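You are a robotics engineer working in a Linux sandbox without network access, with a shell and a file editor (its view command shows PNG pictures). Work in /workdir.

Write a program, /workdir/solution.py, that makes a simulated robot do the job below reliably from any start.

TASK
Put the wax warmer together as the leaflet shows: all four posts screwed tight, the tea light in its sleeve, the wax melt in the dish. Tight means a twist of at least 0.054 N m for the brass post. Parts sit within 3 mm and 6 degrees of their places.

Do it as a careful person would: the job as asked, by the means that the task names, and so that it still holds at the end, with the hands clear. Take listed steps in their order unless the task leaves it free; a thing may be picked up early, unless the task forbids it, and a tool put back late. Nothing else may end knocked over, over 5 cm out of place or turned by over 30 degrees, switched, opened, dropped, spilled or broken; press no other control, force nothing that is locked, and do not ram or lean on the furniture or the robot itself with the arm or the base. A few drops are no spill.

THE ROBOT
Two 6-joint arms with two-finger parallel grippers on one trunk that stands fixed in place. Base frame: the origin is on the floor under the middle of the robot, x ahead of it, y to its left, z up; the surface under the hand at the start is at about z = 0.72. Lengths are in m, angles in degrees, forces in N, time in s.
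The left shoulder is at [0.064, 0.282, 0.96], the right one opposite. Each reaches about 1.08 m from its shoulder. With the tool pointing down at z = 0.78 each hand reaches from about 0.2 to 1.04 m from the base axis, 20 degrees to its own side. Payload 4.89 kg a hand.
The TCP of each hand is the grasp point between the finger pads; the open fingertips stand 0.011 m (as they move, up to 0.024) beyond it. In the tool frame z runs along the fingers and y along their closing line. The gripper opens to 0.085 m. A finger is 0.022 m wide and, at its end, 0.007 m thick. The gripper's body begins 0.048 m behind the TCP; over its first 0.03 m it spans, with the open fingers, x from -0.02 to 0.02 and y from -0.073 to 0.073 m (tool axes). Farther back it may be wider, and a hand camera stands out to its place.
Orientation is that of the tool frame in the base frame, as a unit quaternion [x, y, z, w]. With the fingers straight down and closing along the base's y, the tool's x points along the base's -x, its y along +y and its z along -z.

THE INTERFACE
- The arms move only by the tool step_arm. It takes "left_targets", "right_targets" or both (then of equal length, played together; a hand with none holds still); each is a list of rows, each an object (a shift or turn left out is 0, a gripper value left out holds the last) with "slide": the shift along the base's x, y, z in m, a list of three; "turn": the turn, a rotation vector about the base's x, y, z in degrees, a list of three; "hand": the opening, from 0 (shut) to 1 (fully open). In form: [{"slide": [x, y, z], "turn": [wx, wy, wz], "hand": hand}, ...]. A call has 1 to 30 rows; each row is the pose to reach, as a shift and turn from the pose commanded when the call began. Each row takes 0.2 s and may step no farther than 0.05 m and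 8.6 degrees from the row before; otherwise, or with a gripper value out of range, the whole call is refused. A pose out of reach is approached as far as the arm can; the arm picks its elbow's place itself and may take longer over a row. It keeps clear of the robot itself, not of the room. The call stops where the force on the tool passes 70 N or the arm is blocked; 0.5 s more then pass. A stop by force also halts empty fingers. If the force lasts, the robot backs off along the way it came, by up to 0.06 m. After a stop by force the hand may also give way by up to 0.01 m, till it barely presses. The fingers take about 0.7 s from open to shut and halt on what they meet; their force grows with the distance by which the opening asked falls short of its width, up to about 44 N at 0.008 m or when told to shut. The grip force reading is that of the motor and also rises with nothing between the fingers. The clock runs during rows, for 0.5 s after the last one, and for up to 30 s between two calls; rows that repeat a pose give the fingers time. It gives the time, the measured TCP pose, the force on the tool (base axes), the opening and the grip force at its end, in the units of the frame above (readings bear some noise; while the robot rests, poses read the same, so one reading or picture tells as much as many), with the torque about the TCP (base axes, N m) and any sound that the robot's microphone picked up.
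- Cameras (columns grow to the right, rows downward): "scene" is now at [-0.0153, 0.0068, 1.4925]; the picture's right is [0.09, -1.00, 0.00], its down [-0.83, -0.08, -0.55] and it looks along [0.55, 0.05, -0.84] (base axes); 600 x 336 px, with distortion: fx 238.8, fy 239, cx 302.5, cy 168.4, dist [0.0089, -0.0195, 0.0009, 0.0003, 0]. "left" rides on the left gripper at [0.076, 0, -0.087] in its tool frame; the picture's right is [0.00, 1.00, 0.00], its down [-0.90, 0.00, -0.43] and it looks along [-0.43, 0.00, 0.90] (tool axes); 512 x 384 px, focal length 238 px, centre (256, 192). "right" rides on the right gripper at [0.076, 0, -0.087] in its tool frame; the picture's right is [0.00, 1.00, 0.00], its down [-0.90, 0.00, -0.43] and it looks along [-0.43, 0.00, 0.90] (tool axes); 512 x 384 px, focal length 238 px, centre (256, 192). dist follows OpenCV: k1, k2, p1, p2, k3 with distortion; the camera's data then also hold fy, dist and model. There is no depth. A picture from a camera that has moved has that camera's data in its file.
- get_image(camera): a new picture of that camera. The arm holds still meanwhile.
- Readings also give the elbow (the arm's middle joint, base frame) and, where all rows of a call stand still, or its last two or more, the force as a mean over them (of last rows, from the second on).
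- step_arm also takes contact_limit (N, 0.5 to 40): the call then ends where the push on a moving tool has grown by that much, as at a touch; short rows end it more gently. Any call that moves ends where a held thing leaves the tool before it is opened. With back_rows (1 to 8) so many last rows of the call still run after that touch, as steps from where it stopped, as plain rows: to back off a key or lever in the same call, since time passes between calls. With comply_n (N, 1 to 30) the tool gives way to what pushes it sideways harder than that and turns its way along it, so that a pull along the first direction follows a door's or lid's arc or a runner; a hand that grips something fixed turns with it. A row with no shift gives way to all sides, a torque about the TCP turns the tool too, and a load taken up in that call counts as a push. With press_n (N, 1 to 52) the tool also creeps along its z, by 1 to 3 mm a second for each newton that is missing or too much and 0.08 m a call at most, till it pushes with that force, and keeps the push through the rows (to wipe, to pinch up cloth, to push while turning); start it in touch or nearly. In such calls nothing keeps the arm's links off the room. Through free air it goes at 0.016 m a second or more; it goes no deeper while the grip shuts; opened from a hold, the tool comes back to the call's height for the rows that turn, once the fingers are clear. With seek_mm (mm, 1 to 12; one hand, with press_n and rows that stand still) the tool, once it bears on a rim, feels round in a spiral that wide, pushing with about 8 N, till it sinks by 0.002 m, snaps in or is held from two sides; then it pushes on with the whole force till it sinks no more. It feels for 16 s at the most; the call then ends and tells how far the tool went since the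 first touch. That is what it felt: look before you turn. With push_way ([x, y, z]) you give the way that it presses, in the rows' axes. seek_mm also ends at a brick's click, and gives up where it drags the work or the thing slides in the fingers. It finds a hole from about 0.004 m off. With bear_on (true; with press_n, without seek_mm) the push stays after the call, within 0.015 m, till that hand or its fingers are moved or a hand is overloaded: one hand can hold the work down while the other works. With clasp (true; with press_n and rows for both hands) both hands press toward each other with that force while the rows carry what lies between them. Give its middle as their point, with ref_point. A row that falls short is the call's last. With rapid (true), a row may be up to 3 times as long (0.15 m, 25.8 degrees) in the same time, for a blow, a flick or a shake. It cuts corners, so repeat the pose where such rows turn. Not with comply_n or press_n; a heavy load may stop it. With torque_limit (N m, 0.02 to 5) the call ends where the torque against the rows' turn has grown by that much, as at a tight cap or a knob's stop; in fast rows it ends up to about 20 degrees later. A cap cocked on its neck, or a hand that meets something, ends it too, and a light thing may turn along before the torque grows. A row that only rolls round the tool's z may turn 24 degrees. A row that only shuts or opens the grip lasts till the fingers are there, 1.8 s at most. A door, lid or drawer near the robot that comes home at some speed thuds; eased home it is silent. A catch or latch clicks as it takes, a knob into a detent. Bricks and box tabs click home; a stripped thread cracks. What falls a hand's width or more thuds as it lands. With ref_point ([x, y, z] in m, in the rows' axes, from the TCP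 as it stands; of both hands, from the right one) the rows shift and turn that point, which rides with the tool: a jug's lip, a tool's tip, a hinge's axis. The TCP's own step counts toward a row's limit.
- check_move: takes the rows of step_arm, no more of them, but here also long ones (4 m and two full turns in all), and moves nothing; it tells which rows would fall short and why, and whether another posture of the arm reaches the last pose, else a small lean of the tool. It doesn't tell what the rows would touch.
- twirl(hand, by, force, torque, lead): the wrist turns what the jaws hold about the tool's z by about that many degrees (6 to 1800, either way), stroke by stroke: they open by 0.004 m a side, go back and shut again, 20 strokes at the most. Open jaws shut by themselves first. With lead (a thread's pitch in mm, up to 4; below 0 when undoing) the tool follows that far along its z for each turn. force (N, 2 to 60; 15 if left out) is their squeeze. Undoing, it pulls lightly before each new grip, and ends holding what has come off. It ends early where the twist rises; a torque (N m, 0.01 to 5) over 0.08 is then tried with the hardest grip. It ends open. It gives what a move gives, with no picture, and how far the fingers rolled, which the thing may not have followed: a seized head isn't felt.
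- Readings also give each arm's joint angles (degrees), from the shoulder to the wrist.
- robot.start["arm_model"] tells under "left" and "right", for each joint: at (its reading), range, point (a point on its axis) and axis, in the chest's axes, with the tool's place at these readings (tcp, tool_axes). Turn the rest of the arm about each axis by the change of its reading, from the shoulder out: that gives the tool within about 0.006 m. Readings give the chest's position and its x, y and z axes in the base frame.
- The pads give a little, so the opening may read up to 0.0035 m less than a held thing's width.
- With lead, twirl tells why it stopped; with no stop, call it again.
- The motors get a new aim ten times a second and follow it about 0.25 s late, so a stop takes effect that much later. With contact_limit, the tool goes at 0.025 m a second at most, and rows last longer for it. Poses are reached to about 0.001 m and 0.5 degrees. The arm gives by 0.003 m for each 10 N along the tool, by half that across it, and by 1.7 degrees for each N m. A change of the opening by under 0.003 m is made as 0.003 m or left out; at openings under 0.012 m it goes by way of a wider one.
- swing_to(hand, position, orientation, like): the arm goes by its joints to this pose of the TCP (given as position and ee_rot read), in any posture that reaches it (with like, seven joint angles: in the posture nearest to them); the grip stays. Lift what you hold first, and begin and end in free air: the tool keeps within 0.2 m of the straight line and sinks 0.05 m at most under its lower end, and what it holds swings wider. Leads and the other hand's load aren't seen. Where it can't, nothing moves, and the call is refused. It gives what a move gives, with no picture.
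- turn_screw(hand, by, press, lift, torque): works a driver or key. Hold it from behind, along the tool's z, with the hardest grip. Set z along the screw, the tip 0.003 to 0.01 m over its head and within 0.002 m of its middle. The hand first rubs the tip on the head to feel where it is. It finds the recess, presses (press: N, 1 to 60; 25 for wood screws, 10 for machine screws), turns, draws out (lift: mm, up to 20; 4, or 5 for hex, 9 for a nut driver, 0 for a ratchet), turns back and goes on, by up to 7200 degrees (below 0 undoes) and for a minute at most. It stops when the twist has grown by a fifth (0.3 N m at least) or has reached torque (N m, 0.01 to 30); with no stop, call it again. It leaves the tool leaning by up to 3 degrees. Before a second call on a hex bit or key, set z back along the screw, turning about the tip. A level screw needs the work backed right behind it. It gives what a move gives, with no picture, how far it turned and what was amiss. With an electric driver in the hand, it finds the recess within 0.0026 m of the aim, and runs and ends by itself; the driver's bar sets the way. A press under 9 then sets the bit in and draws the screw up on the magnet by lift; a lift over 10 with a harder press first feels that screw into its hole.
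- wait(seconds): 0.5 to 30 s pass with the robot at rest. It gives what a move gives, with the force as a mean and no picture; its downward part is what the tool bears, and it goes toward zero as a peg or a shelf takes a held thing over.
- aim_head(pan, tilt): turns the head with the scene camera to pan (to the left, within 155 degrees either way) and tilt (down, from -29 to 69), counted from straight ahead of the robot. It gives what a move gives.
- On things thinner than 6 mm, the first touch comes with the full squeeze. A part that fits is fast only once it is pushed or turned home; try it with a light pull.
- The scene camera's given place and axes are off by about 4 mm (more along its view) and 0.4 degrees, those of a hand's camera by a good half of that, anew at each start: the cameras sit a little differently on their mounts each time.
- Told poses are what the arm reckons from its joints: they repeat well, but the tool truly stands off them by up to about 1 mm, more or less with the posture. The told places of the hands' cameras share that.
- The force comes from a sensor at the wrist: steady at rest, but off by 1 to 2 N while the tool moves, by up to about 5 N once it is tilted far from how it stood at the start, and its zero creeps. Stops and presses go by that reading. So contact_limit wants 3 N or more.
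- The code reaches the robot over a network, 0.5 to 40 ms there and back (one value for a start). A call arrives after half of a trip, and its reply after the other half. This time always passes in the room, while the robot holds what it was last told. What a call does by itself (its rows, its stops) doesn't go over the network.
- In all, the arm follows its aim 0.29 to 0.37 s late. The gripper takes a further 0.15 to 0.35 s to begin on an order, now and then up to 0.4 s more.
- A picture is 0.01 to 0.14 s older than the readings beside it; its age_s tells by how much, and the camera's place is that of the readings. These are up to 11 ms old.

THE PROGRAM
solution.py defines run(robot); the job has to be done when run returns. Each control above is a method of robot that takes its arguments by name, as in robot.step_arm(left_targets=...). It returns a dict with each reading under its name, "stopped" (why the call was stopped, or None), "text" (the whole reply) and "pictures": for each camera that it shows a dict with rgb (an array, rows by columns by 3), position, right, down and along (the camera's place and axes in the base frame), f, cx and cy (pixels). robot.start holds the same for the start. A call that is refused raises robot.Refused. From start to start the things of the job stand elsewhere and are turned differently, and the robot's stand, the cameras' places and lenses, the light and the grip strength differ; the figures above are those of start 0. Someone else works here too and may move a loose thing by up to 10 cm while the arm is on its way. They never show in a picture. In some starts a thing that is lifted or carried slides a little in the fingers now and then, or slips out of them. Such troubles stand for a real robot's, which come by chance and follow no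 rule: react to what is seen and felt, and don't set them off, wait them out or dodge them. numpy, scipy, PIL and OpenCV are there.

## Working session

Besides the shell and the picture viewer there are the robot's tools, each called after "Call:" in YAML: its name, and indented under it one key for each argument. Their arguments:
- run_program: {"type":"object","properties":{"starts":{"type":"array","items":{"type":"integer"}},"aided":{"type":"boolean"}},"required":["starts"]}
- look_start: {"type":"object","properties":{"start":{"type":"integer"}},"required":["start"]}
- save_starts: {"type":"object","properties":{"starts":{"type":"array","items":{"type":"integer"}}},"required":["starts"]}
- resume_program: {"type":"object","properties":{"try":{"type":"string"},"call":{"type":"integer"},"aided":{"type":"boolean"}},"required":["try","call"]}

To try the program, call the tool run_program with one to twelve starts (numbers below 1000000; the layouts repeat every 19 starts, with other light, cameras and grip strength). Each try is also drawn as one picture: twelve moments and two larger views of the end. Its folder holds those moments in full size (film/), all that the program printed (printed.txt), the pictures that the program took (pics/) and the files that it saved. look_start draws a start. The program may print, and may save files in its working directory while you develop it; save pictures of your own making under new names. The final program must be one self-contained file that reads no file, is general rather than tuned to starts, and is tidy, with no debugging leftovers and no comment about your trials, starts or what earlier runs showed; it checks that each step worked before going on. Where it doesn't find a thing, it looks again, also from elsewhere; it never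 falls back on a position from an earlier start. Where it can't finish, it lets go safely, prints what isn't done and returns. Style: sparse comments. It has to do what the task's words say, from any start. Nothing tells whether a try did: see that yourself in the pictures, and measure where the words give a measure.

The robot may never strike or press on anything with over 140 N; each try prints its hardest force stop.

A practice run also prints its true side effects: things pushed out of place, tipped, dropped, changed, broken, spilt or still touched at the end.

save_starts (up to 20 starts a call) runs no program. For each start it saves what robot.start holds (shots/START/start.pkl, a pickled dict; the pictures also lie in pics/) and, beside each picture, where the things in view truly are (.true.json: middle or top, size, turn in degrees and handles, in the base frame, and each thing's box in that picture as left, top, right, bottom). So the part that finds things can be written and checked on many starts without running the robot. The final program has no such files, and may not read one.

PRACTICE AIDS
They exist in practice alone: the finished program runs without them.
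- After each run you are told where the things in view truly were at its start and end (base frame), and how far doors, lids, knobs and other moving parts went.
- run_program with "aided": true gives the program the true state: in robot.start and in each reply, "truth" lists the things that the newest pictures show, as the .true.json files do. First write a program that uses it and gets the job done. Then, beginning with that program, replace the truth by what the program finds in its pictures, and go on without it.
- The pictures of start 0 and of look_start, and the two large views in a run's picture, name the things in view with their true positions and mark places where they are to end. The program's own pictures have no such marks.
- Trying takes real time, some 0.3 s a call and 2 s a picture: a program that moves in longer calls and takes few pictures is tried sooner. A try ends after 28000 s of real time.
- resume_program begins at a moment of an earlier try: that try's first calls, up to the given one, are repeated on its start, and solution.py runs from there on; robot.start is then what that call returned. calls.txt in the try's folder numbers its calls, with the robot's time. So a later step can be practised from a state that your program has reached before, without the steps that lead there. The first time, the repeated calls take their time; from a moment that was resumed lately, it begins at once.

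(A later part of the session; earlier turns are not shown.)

```bash
cd /workdir; cat dev/p5_job.py
```

```text
# ---------------------------------------------------------------- the job

HOVER = 0.055
PARKED = np.array([0.22, 0.26, 1.27])
TRIES = 14


class Job:
    def __init__(self, robot):
        self.robot, self.arm, self.left, self.bench = robot, Arm(robot, 'right'), Arm(robot, 'left'), Bench()
        self.lens = np.array([0.076, 0.0, -0.087]), self.arm.axes.T @ camera_pose(robot.start['pictures']['right'])[1]
        self.holding = self.held = self.grip = None  # the held part's name, its pose in the tool frame and its width
        self.misses = []  # the tool's poses at which a grasp or a fitting failed

    # -- looking

    def look(self):
        arm = self.arm
        picture = self.robot.get_image(camera='right')['pictures']['right']
        spheres = hand_spheres(arm.width)
        spheres = spheres[spheres[:, 2] > -0.09]
        blockers = np.c_[arm.position + spheres[:, :3] @ arm.axes.T, 1.3 * spheres[:, 3]]
        return View(picture, (arm.position + arm.axes @ self.lens[0], arm.axes @ self.lens[1]), blockers)

    def tour(self, poses):
        """A picture from each of these poses that the arm can get to."""
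        for position, axes in poses:
            obstacles = self.bench.obstacles()
            if self.arm.clearance(obstacles, position, axes, 0.085) < 0.005:
                continue
            try:
                self.arm.travel(obstacles, position, axes, hand=None if self.held else 0.085)
            except NoWay:
                continue
            yield self.look()

    def overviews(self):
        stations = (-0.13, -0.22, 0), (-0.1, -0.08, 30), (-0.08, -0.42, -10), (-0.2, -0.25, 0), (-0.05, -0.2, 70)
        return self.tour((self.bench.rack.at([x, y, 0.3]), aim(rad(heading))) for x, y, heading in stations)

    def close_views(self, place, height):
        """Pictures of a place from three sides."""
        outward, obstacles, poses = bearing(place - self.arm.root), self.bench.obstacles(), []
        for roll in (110, 0, -110):
            headings = outward + rad(roll) * np.array([1, 0.7, 0.45, 0.25])
            stances = chain(product(headings[:3], ((0, 0.015, 0), (0, 0.04, 15), (0.03, 0.08, 25))),
                            product(headings, [(0.02, 0.13, 35)]))
            options = [(np.r_[place[:2], self.bench.floor + height + rise] - back * way(heading), aim(heading, rad(pitch)))
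                       for heading, (rise, back, pitch) in stances]
            poses += [pose for pose in options if self.arm.clearance(obstacles, *pose, 0.085) > 0.02][:1]
        return list(self.tour(poses))

    def find_rack(self):
        """Finds the rack and the leaflet behind it."""
        bench, first = self.bench, View(self.robot.start['pictures']['scene'])
        places = lattice(np.arange(0.45, 0.95, 0.005), np.arange(-0.1, 0.5, 0.005), BENCH)
        beside = min(0.02, self.left.position[1] - 0.25)
        stations = (0.49, beside, 25), (0.45, beside + 0.03, 10), (0.49, beside - 0.07, 35)
        for view in self.tour((np.array([x, y, 1.06]), aim(0, rad(pitch))) for x, y, pitch in stations):
            for guess in spot([first, view], MODELS['rack'], places, count=3):
                bench.rack = guess
                bench.rack = fit([view], scan([view], bench.filled_rack(), 0.025))
                if bench.rack.support > 0.35:
                    sheet = MODELS['leaflet']
                    behind = bench.rack.position + lattice(np.arange(0.02, 0.12, 0.003), np.arange(-0.32, -0.06, 0.003), 0)
                    turns = [(spin(angle), sheet.face.mean(0)[2]) for angle in rad(ticks(8, 1))]
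                    for bench.leaflet in spot([first, view], sheet, behind + sheet.face.mean(0) * [1, 1, 0], turns, 1):
                        return
            bench.rack = None
        raise Trouble('the rack or the leaflet is not to be seen')

    def calibrate(self):
        """Finds the base, and from four views of it the camera's true seat on the hand and the bench's height."""
        bench, arm = self.bench, self.arm
        for overview in self.overviews():
            bench.base = None
            bench.survey(overview)
            for guess in bench.guesses('base', bench.mask(overview, []))[:1]:
                bench.base, sightings, outward = guess, [], bearing(guess.position - arm.root)
                stances = (0, -25, 0.09), (-100, 0, 0.08), (0, 30, 0.07), (100, 0, 0.08)
                for view in self.tour((bench.base.position + height * UP, aim(outward + rad(roll), rad(pitch)))
                                      for roll, pitch, height in stances * 3):
                    found = scan([view], bench.warmer(), 0.02, rise=0.014)
                    found = fit([view], scan([view], found, 0.003, spins(45, 3)), rise=0.005)
                    if found.support < 0.35:
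                        break
                    bench.base = replace(found, position=np.r_[found.position[:2], bench.floor])
                    sightings = sightings[-3:] + [(view, found)]
                    if len(sightings) == 4:
                        mount, base, misfit = calibrate(sightings)
                        if misfit < 3:
                            self.lens = self.lens[0] + self.lens[1] @ mount[:3], self.lens[1] @ turn(mount[3:])
                            bench.base, bench.floor = base, base.position[2]
                            bench.rack.position[2] = bench.floor
                            return True
        raise Trouble('the base is not to be seen')

    @staticmethod
    def sight(view, thing, cover=(), turning=False):
        """The thing as a close picture shows it at or about its last place; None if it is not there."""
        found = fit([view], scan([view], thing, 0.015, spins(6 * turning, 2), cover), cover=cover)
        unmoved = fit([view], thing, cover=cover)
        if unmoved.support > found.support - 0.03:
            found = unmoved
        if found.support < SURE:
            places = thing.middle + lattice(ticks(0.13, 0.004), ticks(0.13, 0.004), 0)
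            for guess in [found] * turning + spot([view], thing.model, places, [(thing.axes, 0.0)], 2):
                other = fit([view], scan([view], guess, 0.012, spins(180 * turning, 4), cover), cover=cover)
                if other.support > max(found.support, SEEN) + 0.05:
                    found = other
        return found if found.support > SEEN else None

    def sight_warmer(self):
        """Brings the base's place up to date; tells whether it was still where the arm took it to be."""
        bench, before = self.bench, self.bench.base
        others = self.tour((before.position + [x, y, 0.2], aim(bearing(before.position - self.arm.root)))
                           for x, y in ((0, 0), (0.05, 0.05), (-0.03, 0.1), (-0.03, -0.1), (-0.1, 0)))
        for moved, view in enumerate(chain([self.look()], others)):
            found = self.sight(view, bench.warmer(), [self.carried()] if self.held else [], turning=True)
            if found:
                bench.base = found
                return not moved and gap(found.position, before.position) < 0.01 and abs(wrap(found.yaw - before.yaw)) < 0.2
        raise Trouble('the base is not to be seen')

    def inspect(self, name, place):
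        """The part's pose, however it lies about this place; None if it is not there."""
        bench = self.bench
        for _ in range(2):
            near_warmer = gap(place, bench.base.position) < 0.12
            views = self.close_views(place, 0.13 + near_warmer * (0.02 + 0.3 * PARTS[name].seat))
            if len(views) < 2:
                return None
            if near_warmer:
                cover = [] if name == 'post' else [bench.seat(name)]
                warmer = fit(views, scan(views, bench.warmer(), 0.008, spins(6, 2), cover), cover=cover)
                if warmer.support > 0.3:
                    bench.base = warmer
                else:
                    self.sight_warmer()
                if found := bench.in_seat(name, views):
                    return found
            found = bench.make_out(name, views, place)
            if not found or found.support < 0.3:
                return None
            place, off = found.middle, gap(found.middle, place)
            if off < 0.045:
                break
        return found if found.support > 0.4 else None

    def locate(self, name):
        """Finds the part: standing on the bench or, if it has been handled, wherever it has ended up."""
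        bench, views = self.bench, []
        if name in bench.astray:
            bench.loose.pop(name, None)
        for view in self.overviews():
            if name in bench.survey(view):
                return bench.loose[name]
            if name in bench.astray and not views:
                if found := self.inspect(name, bench.astray[name]):
                    return found
                if name != 'post':
                    del bench.astray[name]
            views.append(bench.mask(view, bench.lookalikes(name)))
        hints = spot(views, MODELS[name], bench.places(0.005), bench.rests(name), 3) if views else []
        for place in [hint.middle for hint in hints] + [bench.base.position]:
            if found := self.inspect(name, place):
                bench.astray[name] = found.middle
                return found
        raise Trouble(f'the {name} is not to be seen')

    # -- handling

    def carried(self):
        """The held thing, in the base frame."""
        arm = self.arm
        return Thing(self.held.model, arm.position + arm.axes @ self.held.position, arm.axes @ self.held.axes)

    def has_hold(self):
        return self.arm.width > self.grip - 0.005

    def check_hold(self):
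        if not self.has_hold():
            raise Trouble(f'the {self.holding} has left the fingers')

    def best(self, obstacles, positions, axes, costs, width, heights):
        """Which of the poses is cheapest, given room at these heights over it; also that room."""
        arm, positions, axes = self.arm, np.array(positions), np.array(axes)

        def likeness(position, frame):
            return np.exp(-((positions - position) ** 2).sum(1) / 0.03 ** 2) * ((axes * frame).sum((1, 2)) > 2.85)

        room = np.min([arm.clearance(obstacles, positions + height * UP, axes, width, load=np.zeros((0, 4)))
                       for height in heights], axis=0)
        merit = 30 * np.minimum(room, 0.04) + 70 * np.minimum(room, 0.025) + 200 * np.minimum(room, 0.006)
        merit -= costs + 0.1 * np.abs(arm.posture(positions, axes)[2]) + 1.5 * sum(likeness(*miss) for miss in self.misses)
        for _ in range(25):
            choice = int(np.argmax(merit))
            if room[choice] < -0.03 or arm.reaches(positions[choice] + np.outer(heights[::-1], UP), axes[choice]):
                return choice, room[choice]
            merit -= 10 * likeness(positions[choice], axes[choice])
        return choice, -1.0

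    @staticmethod
    def holds(name, upright):
        """Ways to hold a part: the fingertips' height on it, their pitch to its axis, and how far they stay back."""
        tips = [PARTS[name].tips]
        if name == 'top ring':
            return product(tips, [0], [0])
        if name != 'post':
            return chain(product(tips, [0, 15, 25, 35, 40, 45, 50, -15, -25, -35, -45], [0]),
                         product(tips, [35, 37.5, 40, 45], [0.01]))
        if upright:
            return product(tips, range(30, 70, 5), [0])
        return product(tips + [0.008, 0.028, 0.041, 0.067], [*range(-130, -39, 10), *range(30, 131, 10)], [0])

    def side_grasps(self, name, thing):
        """Grasps across the part's axis, each with its cost."""
        part, ring = PARTS[name], name == 'top ring'
        for height, pitch, back in self.holds(name, thing.upright):
            axes = aim(QUARTER / 2, rad(pitch))
            position = (height + 0.008) * UP + (0.008 - tip_reach(part.grip)) * axes[:, 2] + 0.0364 * ring * axes[:, 1]
            position -= back * way(QUARTER / 2)
            for angle in np.arange(0, 360, 90 if ring else 2 if back else 5):
                turned = replace(thing, axes=thing.axes @ spin(rad(angle)))
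                frame = turned.axes @ axes
                if frame[2, 2] < -0.3 and (ring or abs(frame[2, 1]) < 0.1):
                    lowest = (turned.at(position) + tip_reach(part.grip) * frame[:, 2])[2] - 0.011 * abs(frame[2, 0])
                    lift = max(0.0, self.bench.floor + 0.0012 - lowest)
                    cost = (0.04 * abs(pitch) + 2 * (pitch != 0) - 1.2 * (name == 'post' and -76 < pitch < 0)
                            + 100 * (lift + back) + 30 * abs(height - part.tips) + 10 * abs(frame[2, 1]))
                    yield Grasp(turned, position + lift * turned.axes[2], axes, part.grip), cost

    @staticmethod
    def end_grasps(post):
        """Grasps of a lying post by its two shoulders, just over pin and stud, each with its cost."""
        grip = SHOULDER - STUD
        for side, aside, angle in product((-1, 1), (-0.006, 0, 0.006), range(0, 360, 5)):
            axes, turned = turn([side * QUARTER, 0, 0]), replace(post, axes=post.axes @ spin(rad(angle)))
            position = (STUD + grip / 2) * UP - (tip_reach(grip) + 0.0026) * axes[:, 2] + aside * axes[:, 0]
            lean = np.arccos(-(turned.axes @ axes)[2, 2])
            if lean < rad(22):
                yield Grasp(turned, position, axes, grip), 3 * lean + 100 * abs(aside)

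    def choose_grasp(self, name, options, spares):
        """The handiest of the grasps, opened as wide as there is room for."""
        grasps, costs = zip(*options)
        poses = [each.thing.at(each.position) for each in grasps], [each.thing.axes @ each.axes for each in grasps]
        costs = np.array(costs) + [0.1 * (3 - np.trace(frame.T @ self.arm.axes)) for frame in poses[1]]
        for width in grasps[0].grip + np.array(spares):
            choice, room = self.best(self.bench.obstacles(name), *poses, costs, width, (0, 0.025, HOVER))
            if room > 0.01:
                break
        return grasps[choice]._replace(width=width, room=room)

    def plan_grasp(self, name, thing):
        kinds, plans = [(self.side_grasps(name, thing), (0.016 if name in ('post', 'top ring') else 0.022, 0.009))], []
        if name == 'post' and abs(thing.axes[2, 2]) < 0.3:
            kinds.append((self.end_grasps(thing), (0.009,)))
        for options, spares in kinds:
            options = list(options)
            if options and not any(plan.room > -0.002 for plan in plans):
                plans.append(self.choose_grasp(name, options, spares))
        if not any(plan.room > -0.03 for plan in plans):
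            raise NoWay(f'the {name} lies so that it cannot be gripped')
        return max(plans, key=lambda plan: plan.room)

    def sight_again(self, name, thing):
        """The part as it is seen from just over it, or None."""
        bench, view = self.bench, self.look()
        if name in bench.astray:
            return thing if fit([view], thing, 0.001, 0.01, [bench.warmer()]).support > 0.25 else None
< truncated lines 274-318 >
...n, axes):
        """The tool's pose that puts the held thing there."""
        frame = axes @ self.held.axes.T
        return position - frame @ self.held.position, frame

    def release(self, rise):
        arm, name = self.arm, self.holding
        self.bench.astray[name] = self.carried().middle
        self.holding, self.held, arm.load = None, None, arm.load[:0]
        arm.open(self.grip + (0.018 if name == 'post' else 0.008))
        arm.line(arm.position + rise * UP, step=0.015)

    def set_down(self):
        """Puts the held thing on a free, handy spot of the bench: upright, unless it is a post that is lying."""
        arm, bench, name = self.arm, self.bench, self.holding
        obstacles, now, height = bench.obstacles(), self.carried(), PARTS[name].height / 2
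        centre, pitch = self.held.at(height * UP), np.arctan2(-self.held.axes[0, 2], -self.held.axes[2, 2])
        if name == 'post' and not now.upright:
            pitch, height = wrap(pitch + QUARTER, np.pi) * (self.grip == PARTS[name].grip), POST_RADIUS
        places = bench.places(0.025, inset=0.08)
        places = places[places[:, 0] < bench.rack.position[0] - 0.04]
        room = obstacles.distance(places + 0.005 * UP)
        frames = [aim(heading, pitch) for heading in rad(ticks(170, 20))]
        poses = [(place + height * UP - frame @ centre, frame)
                 for place in places[room >= min(0.09, np.quantile(room, 0.9))] for frame in frames]
        costs = [5 * gap(place, now.position) + 2 * gap(place, arm.root) + 0.2 * (3 - np.trace(frame.T @ arm.axes))
                 for place, frame in poses]
        choice, room = self.best(obstacles, *zip(*poses), np.array(costs), self.grip + 0.01, (0.003, HOVER))
        if room < -0.015:
            raise NoWay(f'there is no room to put the {name} down')
        position, axes = poses[choice]
        arm.travel(obstacles, position + 0.045 * UP, axes)
        self.check_hold()
        arm.touch(position - 0.006 * UP, axes, step=0.002)
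        bench.loose[name] = self.carried()
        self.release(HOVER)

    def has_caught(self, weight):
        """Lifts the held thing off its rim; tells whether the base came along, as with a post that is in its thread."""
        arm, rise = self.arm, PARTS[self.holding].rim + 0.003
        arm.line(arm.position + rise * UP, step=0.006)
        return self.holding == 'post' and arm.weight() > weight + 2 and arm.touch(arm.position - 2 * rise * UP, force=3)

    def feel_in(self, position, axes):
        """Lowers the held thing into its seat, which lies lower than the rim round it."""
        arm, name = self.arm, self.holding
        rim, ahead = PARTS[name].rim, bearing(axes[:, 1]) + QUARTER
        levels, start, weight = [rim], 0.018, arm.weight()
        if arm.touch(position + start * UP, axes, step=0.005, force=5):
            if self.has_caught(weight):
                return
            raise Trouble(f'the {name} met something over its seat')
        for far, angle in ((0, 0), (2.5, 0), (2.5, 180), (0, 0), (2.5, 60), (2.5, 240), (2.5, 120), (2.5, 300), (5, 0), (5, 180)):
            aimed = position + 0.001 * far * way(ahead + rad(angle))
            arm.settle(aimed + start * UP, axes)
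            self.check_hold()
            met = arm.touch(aimed - 0.005 * UP, axes)
            self.check_hold()
            if not met:
                raise Trouble(f'the {name} met nothing')
            if name == 'wax melt':
                return
            levels.append(arm.position[2] - position[2])
            level = max(levels[-3:])
            if levels[-1] > level - 0.7 * rim:
                arm.stir()
            if arm.position[2] - position[2] < level - rim / 2 or self.has_caught(weight):
                return
            start = arm.position[2] - position[2]
        raise Trouble(f'the {name} does not go in')

    def place(self, holes=(None,)):
        """Puts the held thing in its seat; a post goes into the handiest of the holes, which is given back."""
        arm, bench, name = self.arm, self.bench, self.holding
        part = PARTS[name]
        above = 0.04 if name == 'post' else max(0.103 - part.seat, 0.008) + 0.025
        options = list(product(holes, rad(np.arange(0, 360, 10.0 if name == 'post' else 90.0))))

        def pose(hole, angle):
            seat = bench.seat(name, hole)
            return self.pose_for(seat.position, seat.axes @ spin(angle))

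        for _ in range(4):
            poses = [pose(*option) for option in options]
            costs = [0.2 * (3 - np.trace(frame.T @ arm.axes)) - 10 * bench.seat(name, hole).position[0]
                     for (hole, _), (_, frame) in zip(options, poses)]
            choice, room = self.best(bench.obstacles('base'), *zip(*poses), np.array(costs), part.grip + 0.01, (0, above))
            if room < -0.015:
                raise NoWay(f'there is no room to put the {name} in')
            position, axes = poses[choice]
            back = (0.8 * part.radius + 0.075 * max(0.0, axes[2, 0])) * unit(axes[:, 0] * [1, 1, 0])
            lookouts = [position - share * back + (above + rise) * UP for share in (1, 0.5, 0) for rise in (0, 0.03, 0.06)]
            rooms = arm.clearance(bench.obstacles(), lookouts, [axes] * len(lookouts), arm.width)
            arm.travel(bench.obstacles(), lookouts[np.argmax(np.minimum(rooms, 0.005))], axes)
            self.check_hold()
            if self.sight_warmer():
                break
        else:
            raise Trouble('the base does not stay in one place')
        position, axes = pose(*options[choice])
        self.misses.append((position, axes))
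        arm.travel(bench.obstacles(), position + above * UP, axes)
        arm.settle(position + above * UP, axes)
        self.feel_in(position, axes)
        self.misses.pop()
        self.release(0.045 if name == 'post' else above + 0.02)
        return options[choice][0]

    def make_room(self, name, thing):
        """Moves the nearest loose part away if it keeps the fingers from the thing; tells whether it did."""
        bench = self.bench
        if name not in bench.astray or self.plan_grasp(name, thing).room > 0:
            return False
        gaps = {other: gap(each.position, thing.middle) - PARTS[other].radius
                for other, each in bench.loose.items() if other != name}
        if min(gaps.values(), default=1) > PARTS[name].radius + 0.025:
            return False
        bench.loose[name] = thing
        nearest = min(gaps, key=gaps.get)
        self.pick(nearest, bench.loose[nearest])
        self.set_down()
        del bench.astray[nearest]
        return True

    # -- the posts

    def set_post(self):
        """Stands a post in a free hole: one that has gone astray, else the next from the rack."""
        bench = self.bench
        holes = bench.free_holes()
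        if 'post' not in bench.astray:
            slot = bench.stock.pop(0)
            try:
                self.pick('post', Thing(MODELS['post'], bench.rack.at(SLOTS[slot]), np.eye(3)))
            finally:
                if 'post' not in bench.astray:
                    bench.stock.append(slot)
        else:
            post = self.locate('post')
            for hole in holes:
                if post.upright and np.linalg.norm(post.position - bench.seat('post', hole).position + 0.002 * UP) < 0.004:
                    bench.posts[hole] = PARTS['post'].seat
                    return
            if self.make_room('post', post):
                return
            self.pick('post', post)
        if -self.held.position @ self.held.axes[:, 2] < 0.035 or self.held.axes[2, 2] > -0.24:
            self.set_down()
        else:
            bench.posts[self.place(holes)] = PARTS['post'].seat

    def tighten(self, hole):
        arm, bench = self.arm, self.bench
        rolls = rad(np.arange(162, -163, -9.0))
        height = (SHOULDER - 0.024 + tip_reach(0.012)) * UP
        for _ in range(4):
            grasp = bench.seat('post', hole).position + height
            headings = arm.posture(grasp[None], aim(0)[None])[1][0] + rolls
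            foot = bench.posts.pop(hole)
            room = arm.clearance(bench.obstacles(), [grasp] * len(rolls), [aim(heading) for heading in headings], 0.022)
            bench.posts[hole] = foot
            free = max(np.split(np.arange(len(rolls)), np.flatnonzero(room < 0.006)), key=len)
            free = free[room[free] >= 0.006]
            if len(free) < 10:
                raise NoWay('there is no room to turn the post')
            first, last = headings[free[0]], headings[free[-1]]
            arm.travel(bench.obstacles(), grasp + 0.04 * UP, aim(first), hand=0.03)
            if self.sight_warmer():
                break
        else:
            raise Trouble('the base does not stay in one place')
        grasp = bench.seat('post', hole).position + height
        bench.astray['post'] = grasp
        del bench.posts[hole]
        arm.settle(grasp + 0.04 * UP, aim(first))
        if arm.touch(grasp, aim(first), step=0.005, force=6):
            raise Trouble('the fingers met something on their way round the post')
        arm.settle(grasp, aim(first))
        twist = self.screw(first, last)
        print(f'Post {len(bench.posts) + 1} is tight: {twist:.3f} N m.')
        bench.posts[hole] = SCREWED_IN
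        del bench.astray['post']
        arm.open(0.03)
        arm.line(arm.position + 0.05 * UP)

    def screw(self, first, last):
        """Turns the post between the fingers in, in strokes from the first heading to the last; gives the final twist."""
        arm, turned = self.arm, 0.0
        zero = np.mean([arm.call('wait', seconds=0.5)['right_moment'][2] for _ in range(6)])

        def heading():
            return np.degrees(arm.unfold(arm.position, arm.axes)[5])

        def grip(need):
            if heading() - np.degrees(last) < need:
                arm.open(0.022)
                back = np.degrees(first) - heading()
                arm.rows([{'turn': [0, 0, angle]} for angle in [*np.linspace(0, back, int(back / 23) + 2)[1:], back]])
            if arm.width > 0.016 and abs(arm.close() - PARTS['post'].grip) > 0.004:
                raise Trouble('the fingers did not close on the post')

        for _ in range(30):
            grip(50)
            before, (step, limit) = heading(), (23, 0.07) if turned < 1150 else (11, 0.05)
            angles = np.arange(step, before - np.degrees(last) + 3, step)
            stopped = arm.rows([{'turn': [0, 0, -angle]} for angle in angles], torque_limit=limit, press_n=5)['stopped']
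            turned += before - heading()
            if stopped or turned > 1600:
                grip(40)
                twists = []
                while len(twists) < 3 or len(twists) < 12 and 0.025 < np.mean(twists[-3:]) < 1.6 * TIGHT:
                    arm.rows([{'turn': [0, 0, -3]}] * 2, press_n=4, bear_on=True)
                    twists.append(arm.reading('moment')[2] - zero)
                if np.mean(twists[-3:]) >= 1.6 * TIGHT:
                    return np.mean(twists[-3:])
                if len(twists) == 12 and np.mean(twists[4:]) > 1.15 * TIGHT:
                    return np.mean(twists[4:])
            if turned > 2300:
                break
        raise Trouble('the post does not come tight')

    def mount_post(self):
        """Takes one post a step further; tells whether it is tight."""
        for hole, foot in self.bench.posts.items():
            if foot != SCREWED_IN:
                self.tighten(hole)
                return True
        self.set_post()
        return False

    # -- the other parts

    def fit_part(self, name):
        """Takes the part a step further; tells whether it is seen to sit in its place."""
        bench, thing = self.bench, self.locate(name)
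        off = thing.position - bench.seat(name).position
        if np.hypot(*off[:2]) < 0.0025 and abs(off[2]) < 0.003 and thing.axes[2, 2] > np.cos(rad(5)):
            print(f'The {name} is in its place, {1000 * np.linalg.norm(off):.1f} mm off.')
            bench.fitted.append(name)
            del bench.astray[name]
            return True
        if not self.make_room(name, thing):
            self.pick(name, thing)
            if self.held.axes[2, 2] > -0.99:
                self.set_down()
            else:
                self.place()
        return False

    # -- troubles

    def regroup(self):
        """Gets the hand empty and clear."""
        arm, clear = self.arm, self.bench.floor + 0.14
        arm.call('wait', seconds=1)
        if not self.held:
            arm.open(arm.width + 0.012)
        elif not self.has_hold():
            self.release(0.0)
        arm.line(np.r_[arm.position[:2], max(arm.position[2], clear)], step=0.015)
        if self.held:
            self.set_down()

    def persist(self, step, *arguments):
        """Repeats a step until it tells that it is done, getting clear after each trouble."""
        troubled = False
        for _ in range(TRIES):
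            try:
                if troubled:
                    self.regroup()
                troubled = False
                if step(*arguments):
                    return
            except Trouble as trouble:
                print(f'Trouble: {trouble}.')
                troubled = True
        raise Trouble('too many tries')

    def park_left(self):
        """Takes the idle arm round the shelf's front and out of the other's way."""
        middle, half = np.array(SHELF_FRONT)
        shelf = Obstacles(self.bench.floor, [(self.bench.rack.position + middle, np.eye(3), half)])
        with suppress(NoWay):
            self.left.follow(self.left.route(shelf, PARKED, aim(0), self.left.width, margin=0.04), contact_limit=8)

    def assemble(self):
        self.left.line(np.r_[self.left.position[:2], 1.13], step=0.04)
        self.find_rack()
        self.park_left()
        self.persist(self.calibrate)
        for _ in HOLES:
            self.persist(self.mount_post)
        for name in list(PARTS)[1:]:
            self.persist(self.fit_part, name)

    def withdraw(self):
        arm = self.arm
        try:
            if self.held:
                self.regroup()
        except Trouble:
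            if self.held:
                arm.touch(np.r_[arm.position[:2], self.bench.floor], step=0.004)
                self.release(HOVER)
        arm.open(arm.width + 0.012)
        arm.line(np.r_[arm.position[:2], max(arm.position[2], self.bench.floor + 0.24)])


def run(robot):
    job = Job(robot)
    try:
        job.assemble()
        print('The wax warmer is assembled.')
    except (Trouble, robot.Refused) as trouble:
        posts = len(HOLES) - list(job.bench.posts.values()).count(SCREWED_IN)
        missing = [f'{posts} of the posts'] * (posts > 0) + [name for name in list(PARTS)[1:] if name not in job.bench.fitted]
        print(f'Gave up ({trouble}). Not done: {", ".join(missing)}.')
    job.withdraw()
```

```bash
cd /workdir; sed -n 268,322p dev/p5_job.py; cat dev/p1_core.py
```

```text
    def sight_again(self, name, thing):
        """The part as it is seen from just over it, or None."""
        bench, view = self.bench, self.look()
        if name in bench.astray:
            return thing if fit([view], thing, 0.001, 0.01, [bench.warmer()]).support > 0.25 else None
        if name != 'post':
            return self.sight(view, thing, [bench.warmer()], turning=name == 'top ring')
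        slot = int(np.argmin(np.linalg.norm(bench.rack.at(SLOTS) - thing.position, axis=1)))
        rack = fit([view], scan([view], bench.filled_rack(slot), 0.012))
        if rack.support < SEEN:
            return None
        bench.rack = rack
        return replace(thing, position=rack.at(SLOTS[slot]))

    def pick(self, name, thing):
        arm, bench, part = self.arm, self.bench, PARTS[name]
        for _ in range(4):
            bench.loose[name] = thing
            planned, position, axes, grip, width, _ = self.plan_grasp(name, thing)
            arm.travel(bench.obstacles(), planned.at(position) + HOVER * UP, planned.axes @ axes, hand=width)
            thing = self.sight_again(name, planned)
            if thing is None:
                bench.letdowns.append(planned.position)
                raise Trouble(f'the {name} is not where it seemed to be')
            if gap(planned.position, thing.position) < 0.008 and np.trace(planned.axes.T @ thing.axes) > 2.98:
                break
        else:
            raise Trouble(f'the {name} does not stay in one place')
        bench.loose[name], bench.astray[name] = thing, thing.middle
        goal, frame = thing.at(position), thing.axes @ axes
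        self.misses.append((goal, frame))
        arm.line(goal + 0.04 * UP, frame)
        arm.settle(goal + 0.04 * UP, frame)
        if arm.touch(goal, frame, step=0.005, force=6) and np.linalg.norm(goal - arm.position) > 0.003:
            raise Trouble(f'the fingers met something on their way round the {name}')
        arm.settle(goal, frame)
        if abs(arm.close() - grip) > 0.004:
            raise Trouble(f'the fingers did not close on the {name}')
        foot = (thing.position - arm.position) @ arm.axes
        self.holding, self.grip = name, grip
        self.held = Thing(thing.model, np.r_[foot[0], -position @ axes[:, 1], foot[2]], arm.axes.T @ thing.axes)
        rings = [circle(max(0.0, part.radius - 0.007), z, 12 if part.radius > 0.01 else 1)
                 for z in np.linspace(0.007, part.height - 0.007, 1 + int(part.height / 0.014))]
        arm.load = np.pad(self.held.at(np.vstack(rings)), ((0, 0), (0, 1)), constant_values=0.008)
        del bench.loose[name]
        arm.line(arm.position + 0.045 * UP, frame, step=0.012)
        self.check_hold()
        self.misses.pop()

    def pose_for(self, position, axes):
        """The tool's pose that puts the held thing there."""
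        frame = axes @ self.held.axes.T
        return position - frame @ self.held.position, frame

"""Assembles the wax warmer: posts, tea light, sleeve, top ring, dish, wax melt."""
from collections import namedtuple
from contextlib import suppress
from copy import copy
from dataclasses import dataclass, replace
from itertools import chain, product, takewhile

import cv2
import numpy as np
from scipy import ndimage
from scipy.optimize import least_squares
from scipy.spatial.transform import Rotation

UP = np.array([0.0, 0.0, 1.0])
DOWN = np.diag([-1.0, 1.0, -1.0])
QUARTER = np.pi / 2
rad = np.radians


class Trouble(Exception):
    """A step did not work out."""


class NoWay(Trouble):
    """The arm cannot get there, and has not moved."""


def turn(vector):
    return Rotation.from_rotvec(vector).as_matrix()


def spin(angle):
    return turn([0.0, 0.0, angle])


def aim(heading, pitch=0.0):
    """Tool axes: fingers down, camera looking along heading, fingertips swung that way by pitch."""
    return spin(heading) @ turn([0.0, -pitch, 0.0]) @ DOWN


def way(angle):
    return np.stack([np.cos(angle), np.sin(angle), np.zeros_like(angle)], -1)


def bearing(vector):
    return np.arctan2(vector[..., 1], vector[..., 0])


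def wrap(angle, period=2 * np.pi):
    return (angle + period / 2) % period - period / 2


def unit(vector):
    return vector / np.maximum(np.linalg.norm(vector, axis=-1, keepdims=True), 1e-12)


def gap(a, b):
    return float(np.hypot(*(np.asarray(a)[:2] - np.asarray(b)[:2])))


def circle(radius, z, count=12):
    return radius * way(np.arange(count) * 2 * np.pi / count) + z * UP


def lattice(xs, ys, zs):
    return np.stack(np.meshgrid(xs, ys, zs, indexing='ij'), -1).reshape(-1, 3).astype(float)


def ticks(half, step):
    return np.arange(-int(half / step), int(half / step) + 1) * step


def spins(half, step):
    """Rotation vectors about the vertical, up to so many degrees either way."""
    return rad(lattice(0, 0, ticks(half, step)))


def tipped(heading, lean):
    """Axes whose z leans from the vertical toward the heading."""
    return spin(heading) @ turn([0.0, lean, 0.0])


# ---------------------------------------------------------------- the kit (m)

BENCH = 0.72
BASE_RADIUS, BASE_TOP, COLLAR_TOP = 0.0517, 0.020, 0.026
HOLES = circle(0.040, BASE_TOP, 4)
POST_RADIUS, POST_LENGTH, STUD, SHOULDER, STUD_DROP = 0.006, 0.091, 0.008, 0.081, 0.0045
SLOTS, RACK_TOP = lattice(0, [-0.072, -0.024, 0.024, 0.072], 0.004), 0.028
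SHEET = turn([0.0, rad(30), 0.0])
TIGHT = 0.054

# Colours as log(red / green), log(blue / green) and log brightness against the bench, and their spreads.
CLAY = (0.47, -0.31, 0.0), (0.11, 0.11, 9.0)
WOOD = (0.20, -0.32, 0.0), (0.07, 0.12, 9.0)
AMBER = (0.24, -0.33, 0.0), (0.10, 0.15, 9.0)
BRASS = (0.24, -0.62, 0.0), (0.08, 0.26, 9.0)
PURPLE = (0.20, 0.33, 0.0), (0.09, 0.13, 9.0)
WHITE = (0.025, -0.03, 0.42), (0.05, 0.05, 0.17)
CREAM = (0.03, -0.055, 0.20), (0.025, 0.028, 0.17)

# shape: cylinders (x, y, radius, bottom, top), the flat ones being mere circles.
# face: points that show the colour; around: points that do not.
Model = namedtuple('Model', 'shape colour face around')


def post_shape(x, y, foot, hidden=STUD):
    return [(x, y, 0.0058, foot + hidden, foot + SHOULDER), (x, y, 0.003, foot + SHOULDER, foot + 0.087)]


def sheet_spots(grow):
    """Points on (or, grown, around) the three large clay-coloured pictures of the leaflet."""
    spots = [(-0.1, 0.048, 0.027, 0.027), (0.153, 0.214, 0.036, 0.019), (0.102, 0.068, 0.016, 0.003),
             (0.102, 0.023, 0.016, 0.002)]
    dial = circle(1.0, 0.0)
    return np.vstack([np.c_[dial[:, 2], y + (a + grow) * dial[:, 0], z + (b + grow) * dial[:, 1]]
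                      for y, z, a, b in spots]) @ SHEET.T


MODELS = {
    'base': Model([(0, 0, BASE_RADIUS, 0, BASE_TOP), (0, 0, 0.0225, BASE_TOP, COLLAR_TOP),
                   (0, 0, 0.0205, COLLAR_TOP, COLLAR_TOP)], CLAY,
                  np.vstack([circle(0.045, BASE_TOP), circle(0.008, BASE_TOP)]), circle(0.068, 0.01, 16)),
    'post': Model(post_shape(0, 0, 0) + [(0, 0, 0.0023, 0.0005, STUD), (0, 0, 0.0015, 0.087, POST_LENGTH)], BRASS,
                  lattice(0, 0, np.linspace(0.012, 0.078, 12)), lattice(0, [-0.014, 0.014], np.linspace(0, 0.09, 7))),
    'tea light': Model([(0, 0, 0.019, 0, 0.0157)], WHITE,
                       np.vstack([circle(0.007, 0.016, 6), circle(0.014, 0.016)]), circle(0.028, 0.016, 16)),
    'sleeve': Model([(0, 0, 0.027, 0, 0.046), (0, 0, 0.024, 0.046, 0.046)], AMBER,
                    np.vstack([circle(0.022, 0.038), circle(0.022, 0.02)]), circle(0.05, 0.023, 16)),
    'top ring': Model([(0, 0, BASE_RADIUS, 0, 0.015), (0, 0, 0.0235, 0.015, 0.015)]
                      + [(x, y, 0.0035, 0.015, 0.015) for x, y, _ in HOLES], CLAY,
                      np.vstack([circle(0.031, 0.015), circle(0.046, 0.015)]),
                      np.vstack([circle(0.066, 0.008), circle(0.005, 0.008)])),
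    'dish': Model([(0, 0, 0.029, 0.008, 0.024), (0, 0, 0.0255, 0.024, 0.024)], CREAM,
                  np.vstack([circle(0.01, 0.018, 6), circle(0.026, 0.022, 16)]), circle(0.042, 0.016, 16)),
    'wax melt': Model([(0, 0, 0.0153, 0, 0.02)], PURPLE,
                      np.vstack([circle(0.004, 0.01, 4), circle(0.01, 0.01, 8)]), circle(0.03, 0.01, 16)),
    'rack': Model([], WOOD, lattice([-0.011, 0.0], [-0.088, -0.048, -0.036, 0.0, 0.036, 0.048, 0.088], 0.022),
                  np.vstack([lattice([-0.04, 0.04], np.linspace(-0.09, 0.09, 5), 0.0),
                             lattice([-0.02, -0.01, 0.0], [-0.116, -0.108, 0.125], 0.018)])),
    'leaflet': Model([], CLAY, sheet_spots(0.0), sheet_spots(0.014)),
}

# grip: width between the pads; tips: height of the fingertips on the part; seat: height of its foot when fitted;
# rim: how much higher it rests when it misses its seat.
Part = namedtuple('Part', 'radius height grip tips seat rim')
PARTS = {
    'post': Part(POST_RADIUS, POST_LENGTH, 0.012, 0.054, BASE_TOP - STUD_DROP, STUD_DROP),
    'tea light': Part(0.019, 0.016, 0.038, 0.0072, 0.020, 0.006),
    'sleeve': Part(0.027, 0.046, 0.054, 0.024, 0.020, 0.006),
    'top ring': Part(0.052, 0.015, 0.031, 0.002, 0.092, 0.010),
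    'dish': Part(0.029, 0.024, 0.058, 0.010, 0.099, 0.008),
    'wax melt': Part(0.016, 0.020, 0.032, 0.011, 0.113, 0.010),
}

# thing: the part, turned to suit; position and axes: the tool's in that part's frame; width: the opening to go in with.
Grasp = namedtuple('Grasp', 'thing position axes grip width room', defaults=(0.0, 0.0))
```

Call:
resume_program:
  try: "036_start24"
  call: 49
  aided: true

```text
start 24: the program ran to its end; ended at 514 s after 361 calls; force stops 0; side effects: ww post4 is still touched; picture: runs/037_start24/film.png
truly, at the start (base frame, m): warmer base middle [0.449, 0.075, 0.733], turned 104.0 degrees; tea light middle [0.472, 0.299, 0.728], turned -153.0 degrees; amber glass sleeve middle [0.422, 0.198, 0.743], turned -75.0 degrees; top ring middle [0.528, -0.252, 0.727], turned 174.0 degrees; melt dish middle [0.521, -0.061, 0.732], turned 162.0 degrees; wax melt middle [0.4, -0.143, 0.73], turned -102.0 degrees; brass post middle [0.64, 0.287, 0.769], turned -90.0 degrees; brass post middle [0.64, 0.239, 0.769], turned -90.0 degrees; brass post middle [0.64, 0.191, 0.769], turned -90.0 degrees; brass post middle [0.64, 0.143, 0.769], turned -90.0 degrees; wax warmer leaflet middle [0.793, -0.006, 0.848], turned -92.0 degrees; wax melt box middle [0.425, -0.385, 0.736], turned -88.0 degrees; knobbed pot lid middle [0.53, 0.6, 1.286], turned -15.0 degrees; address label middle [0.618, -0.465, 0.795], turned -90.0 degrees; pigment jar middle [0.58, 0.653, 0.884], turned -90.0 degrees
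truly, at the end (base frame, m): warmer base middle [0.47, 0.092, 0.733], turned 64.0 degrees; tea light middle [0.472, 0.299, 0.728], turned -153.0 degrees; amber glass sleeve middle [0.422, 0.198, 0.743], turned -75.0 degrees; top ring middle [0.528, -0.252, 0.727], turned 174.0 degrees; melt dish middle [0.521, -0.061, 0.732], turned 162.0 degrees; wax melt middle [0.4, -0.143, 0.73], turned -102.0 degrees; brass post middle [0.64, 0.287, 0.769], turned -90.0 degrees; brass post middle [0.64, 0.239, 0.769], turned -90.0 degrees; brass post middle [0.64, 0.191, 0.769], turned -90.0 degrees; brass post middle [0.483, 0.054, 0.778], turned -151.0 degrees; wax warmer leaflet middle [0.793, -0.006, 0.848], turned -92.0 degrees; wax melt box middle [0.425, -0.385, 0.736], turned -88.0 degrees
ole)
    ~~~~~~~~~~~~^^^^^^
  File "solution.py", line 1344, in tighten
    twist = self.screw(first, last)
  File "solution.py", line 1604, in _screw2
    raise RuntimeError('end')
RuntimeError: end
```

```bash
cd /workdir; grep EXP runs/037_*/log.txt; tail -40 runs/037_start24/printed.txt | head -40
```

```text
 221.3 EXP 4 zero -0.026 [116.  86. 106.  86.  86. 106. 136. 116. 106.  76.] mean 0.101 rest 0.019 [ 0.3 -0.5  3. ] z 0.8043
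 269.8 EXP 0 zero -0.050 [ 30. 110.  80.  40.  80.  80.  60.  70.  90. 100.] mean 0.074 rest 0.053 [-0.7 -0.   0.2] z 0.8048
 318.6 EXP 8 zero -0.065 [105. 135. 105. 135. 145.  85. 125. 125. 175. 165.] mean 0.136 rest 0.060 [-1.1 -0.7  7.4] z 0.8033
 367.1 EXP 15 zero -0.048 [108. 108. 118. 128. 118. 118.  88.  98. 128. 108.] mean 0.112 rest 0.110 [-0.3 -2.6 14.6] z 0.8027
 416.1 EXP 2 zero -0.040 [110.  60.  30. 100. 160. 150. 170. 160. 150. 130.] mean 0.146 rest 0.054 [-0.2 -0.4  2.6] z 0.8036
 464.6 EXP 25 zero -0.019 [ 9. 69. -1. -1. 89. 19. 79. 79. 69. -1.] mean 0.048 rest 0.006 [-1.9 -4.4 22.2] z 0.7766
 513.6 EXP 4 zero -0.018 [28. 38. 28. 58. 68. 78. 68. 68. 88. 88.] mean 0.073 rest 0.031 [-0.5 -0.4  3.5] z 0.8040
ole)
    ~~~~~~~~~~~~^^^^^^
  File "solution.py", line 1344, in tighten
    twist = self.screw(first, last)
  File "solution.py", line 1604, in _screw2
    raise RuntimeError('end')
RuntimeError: end
```

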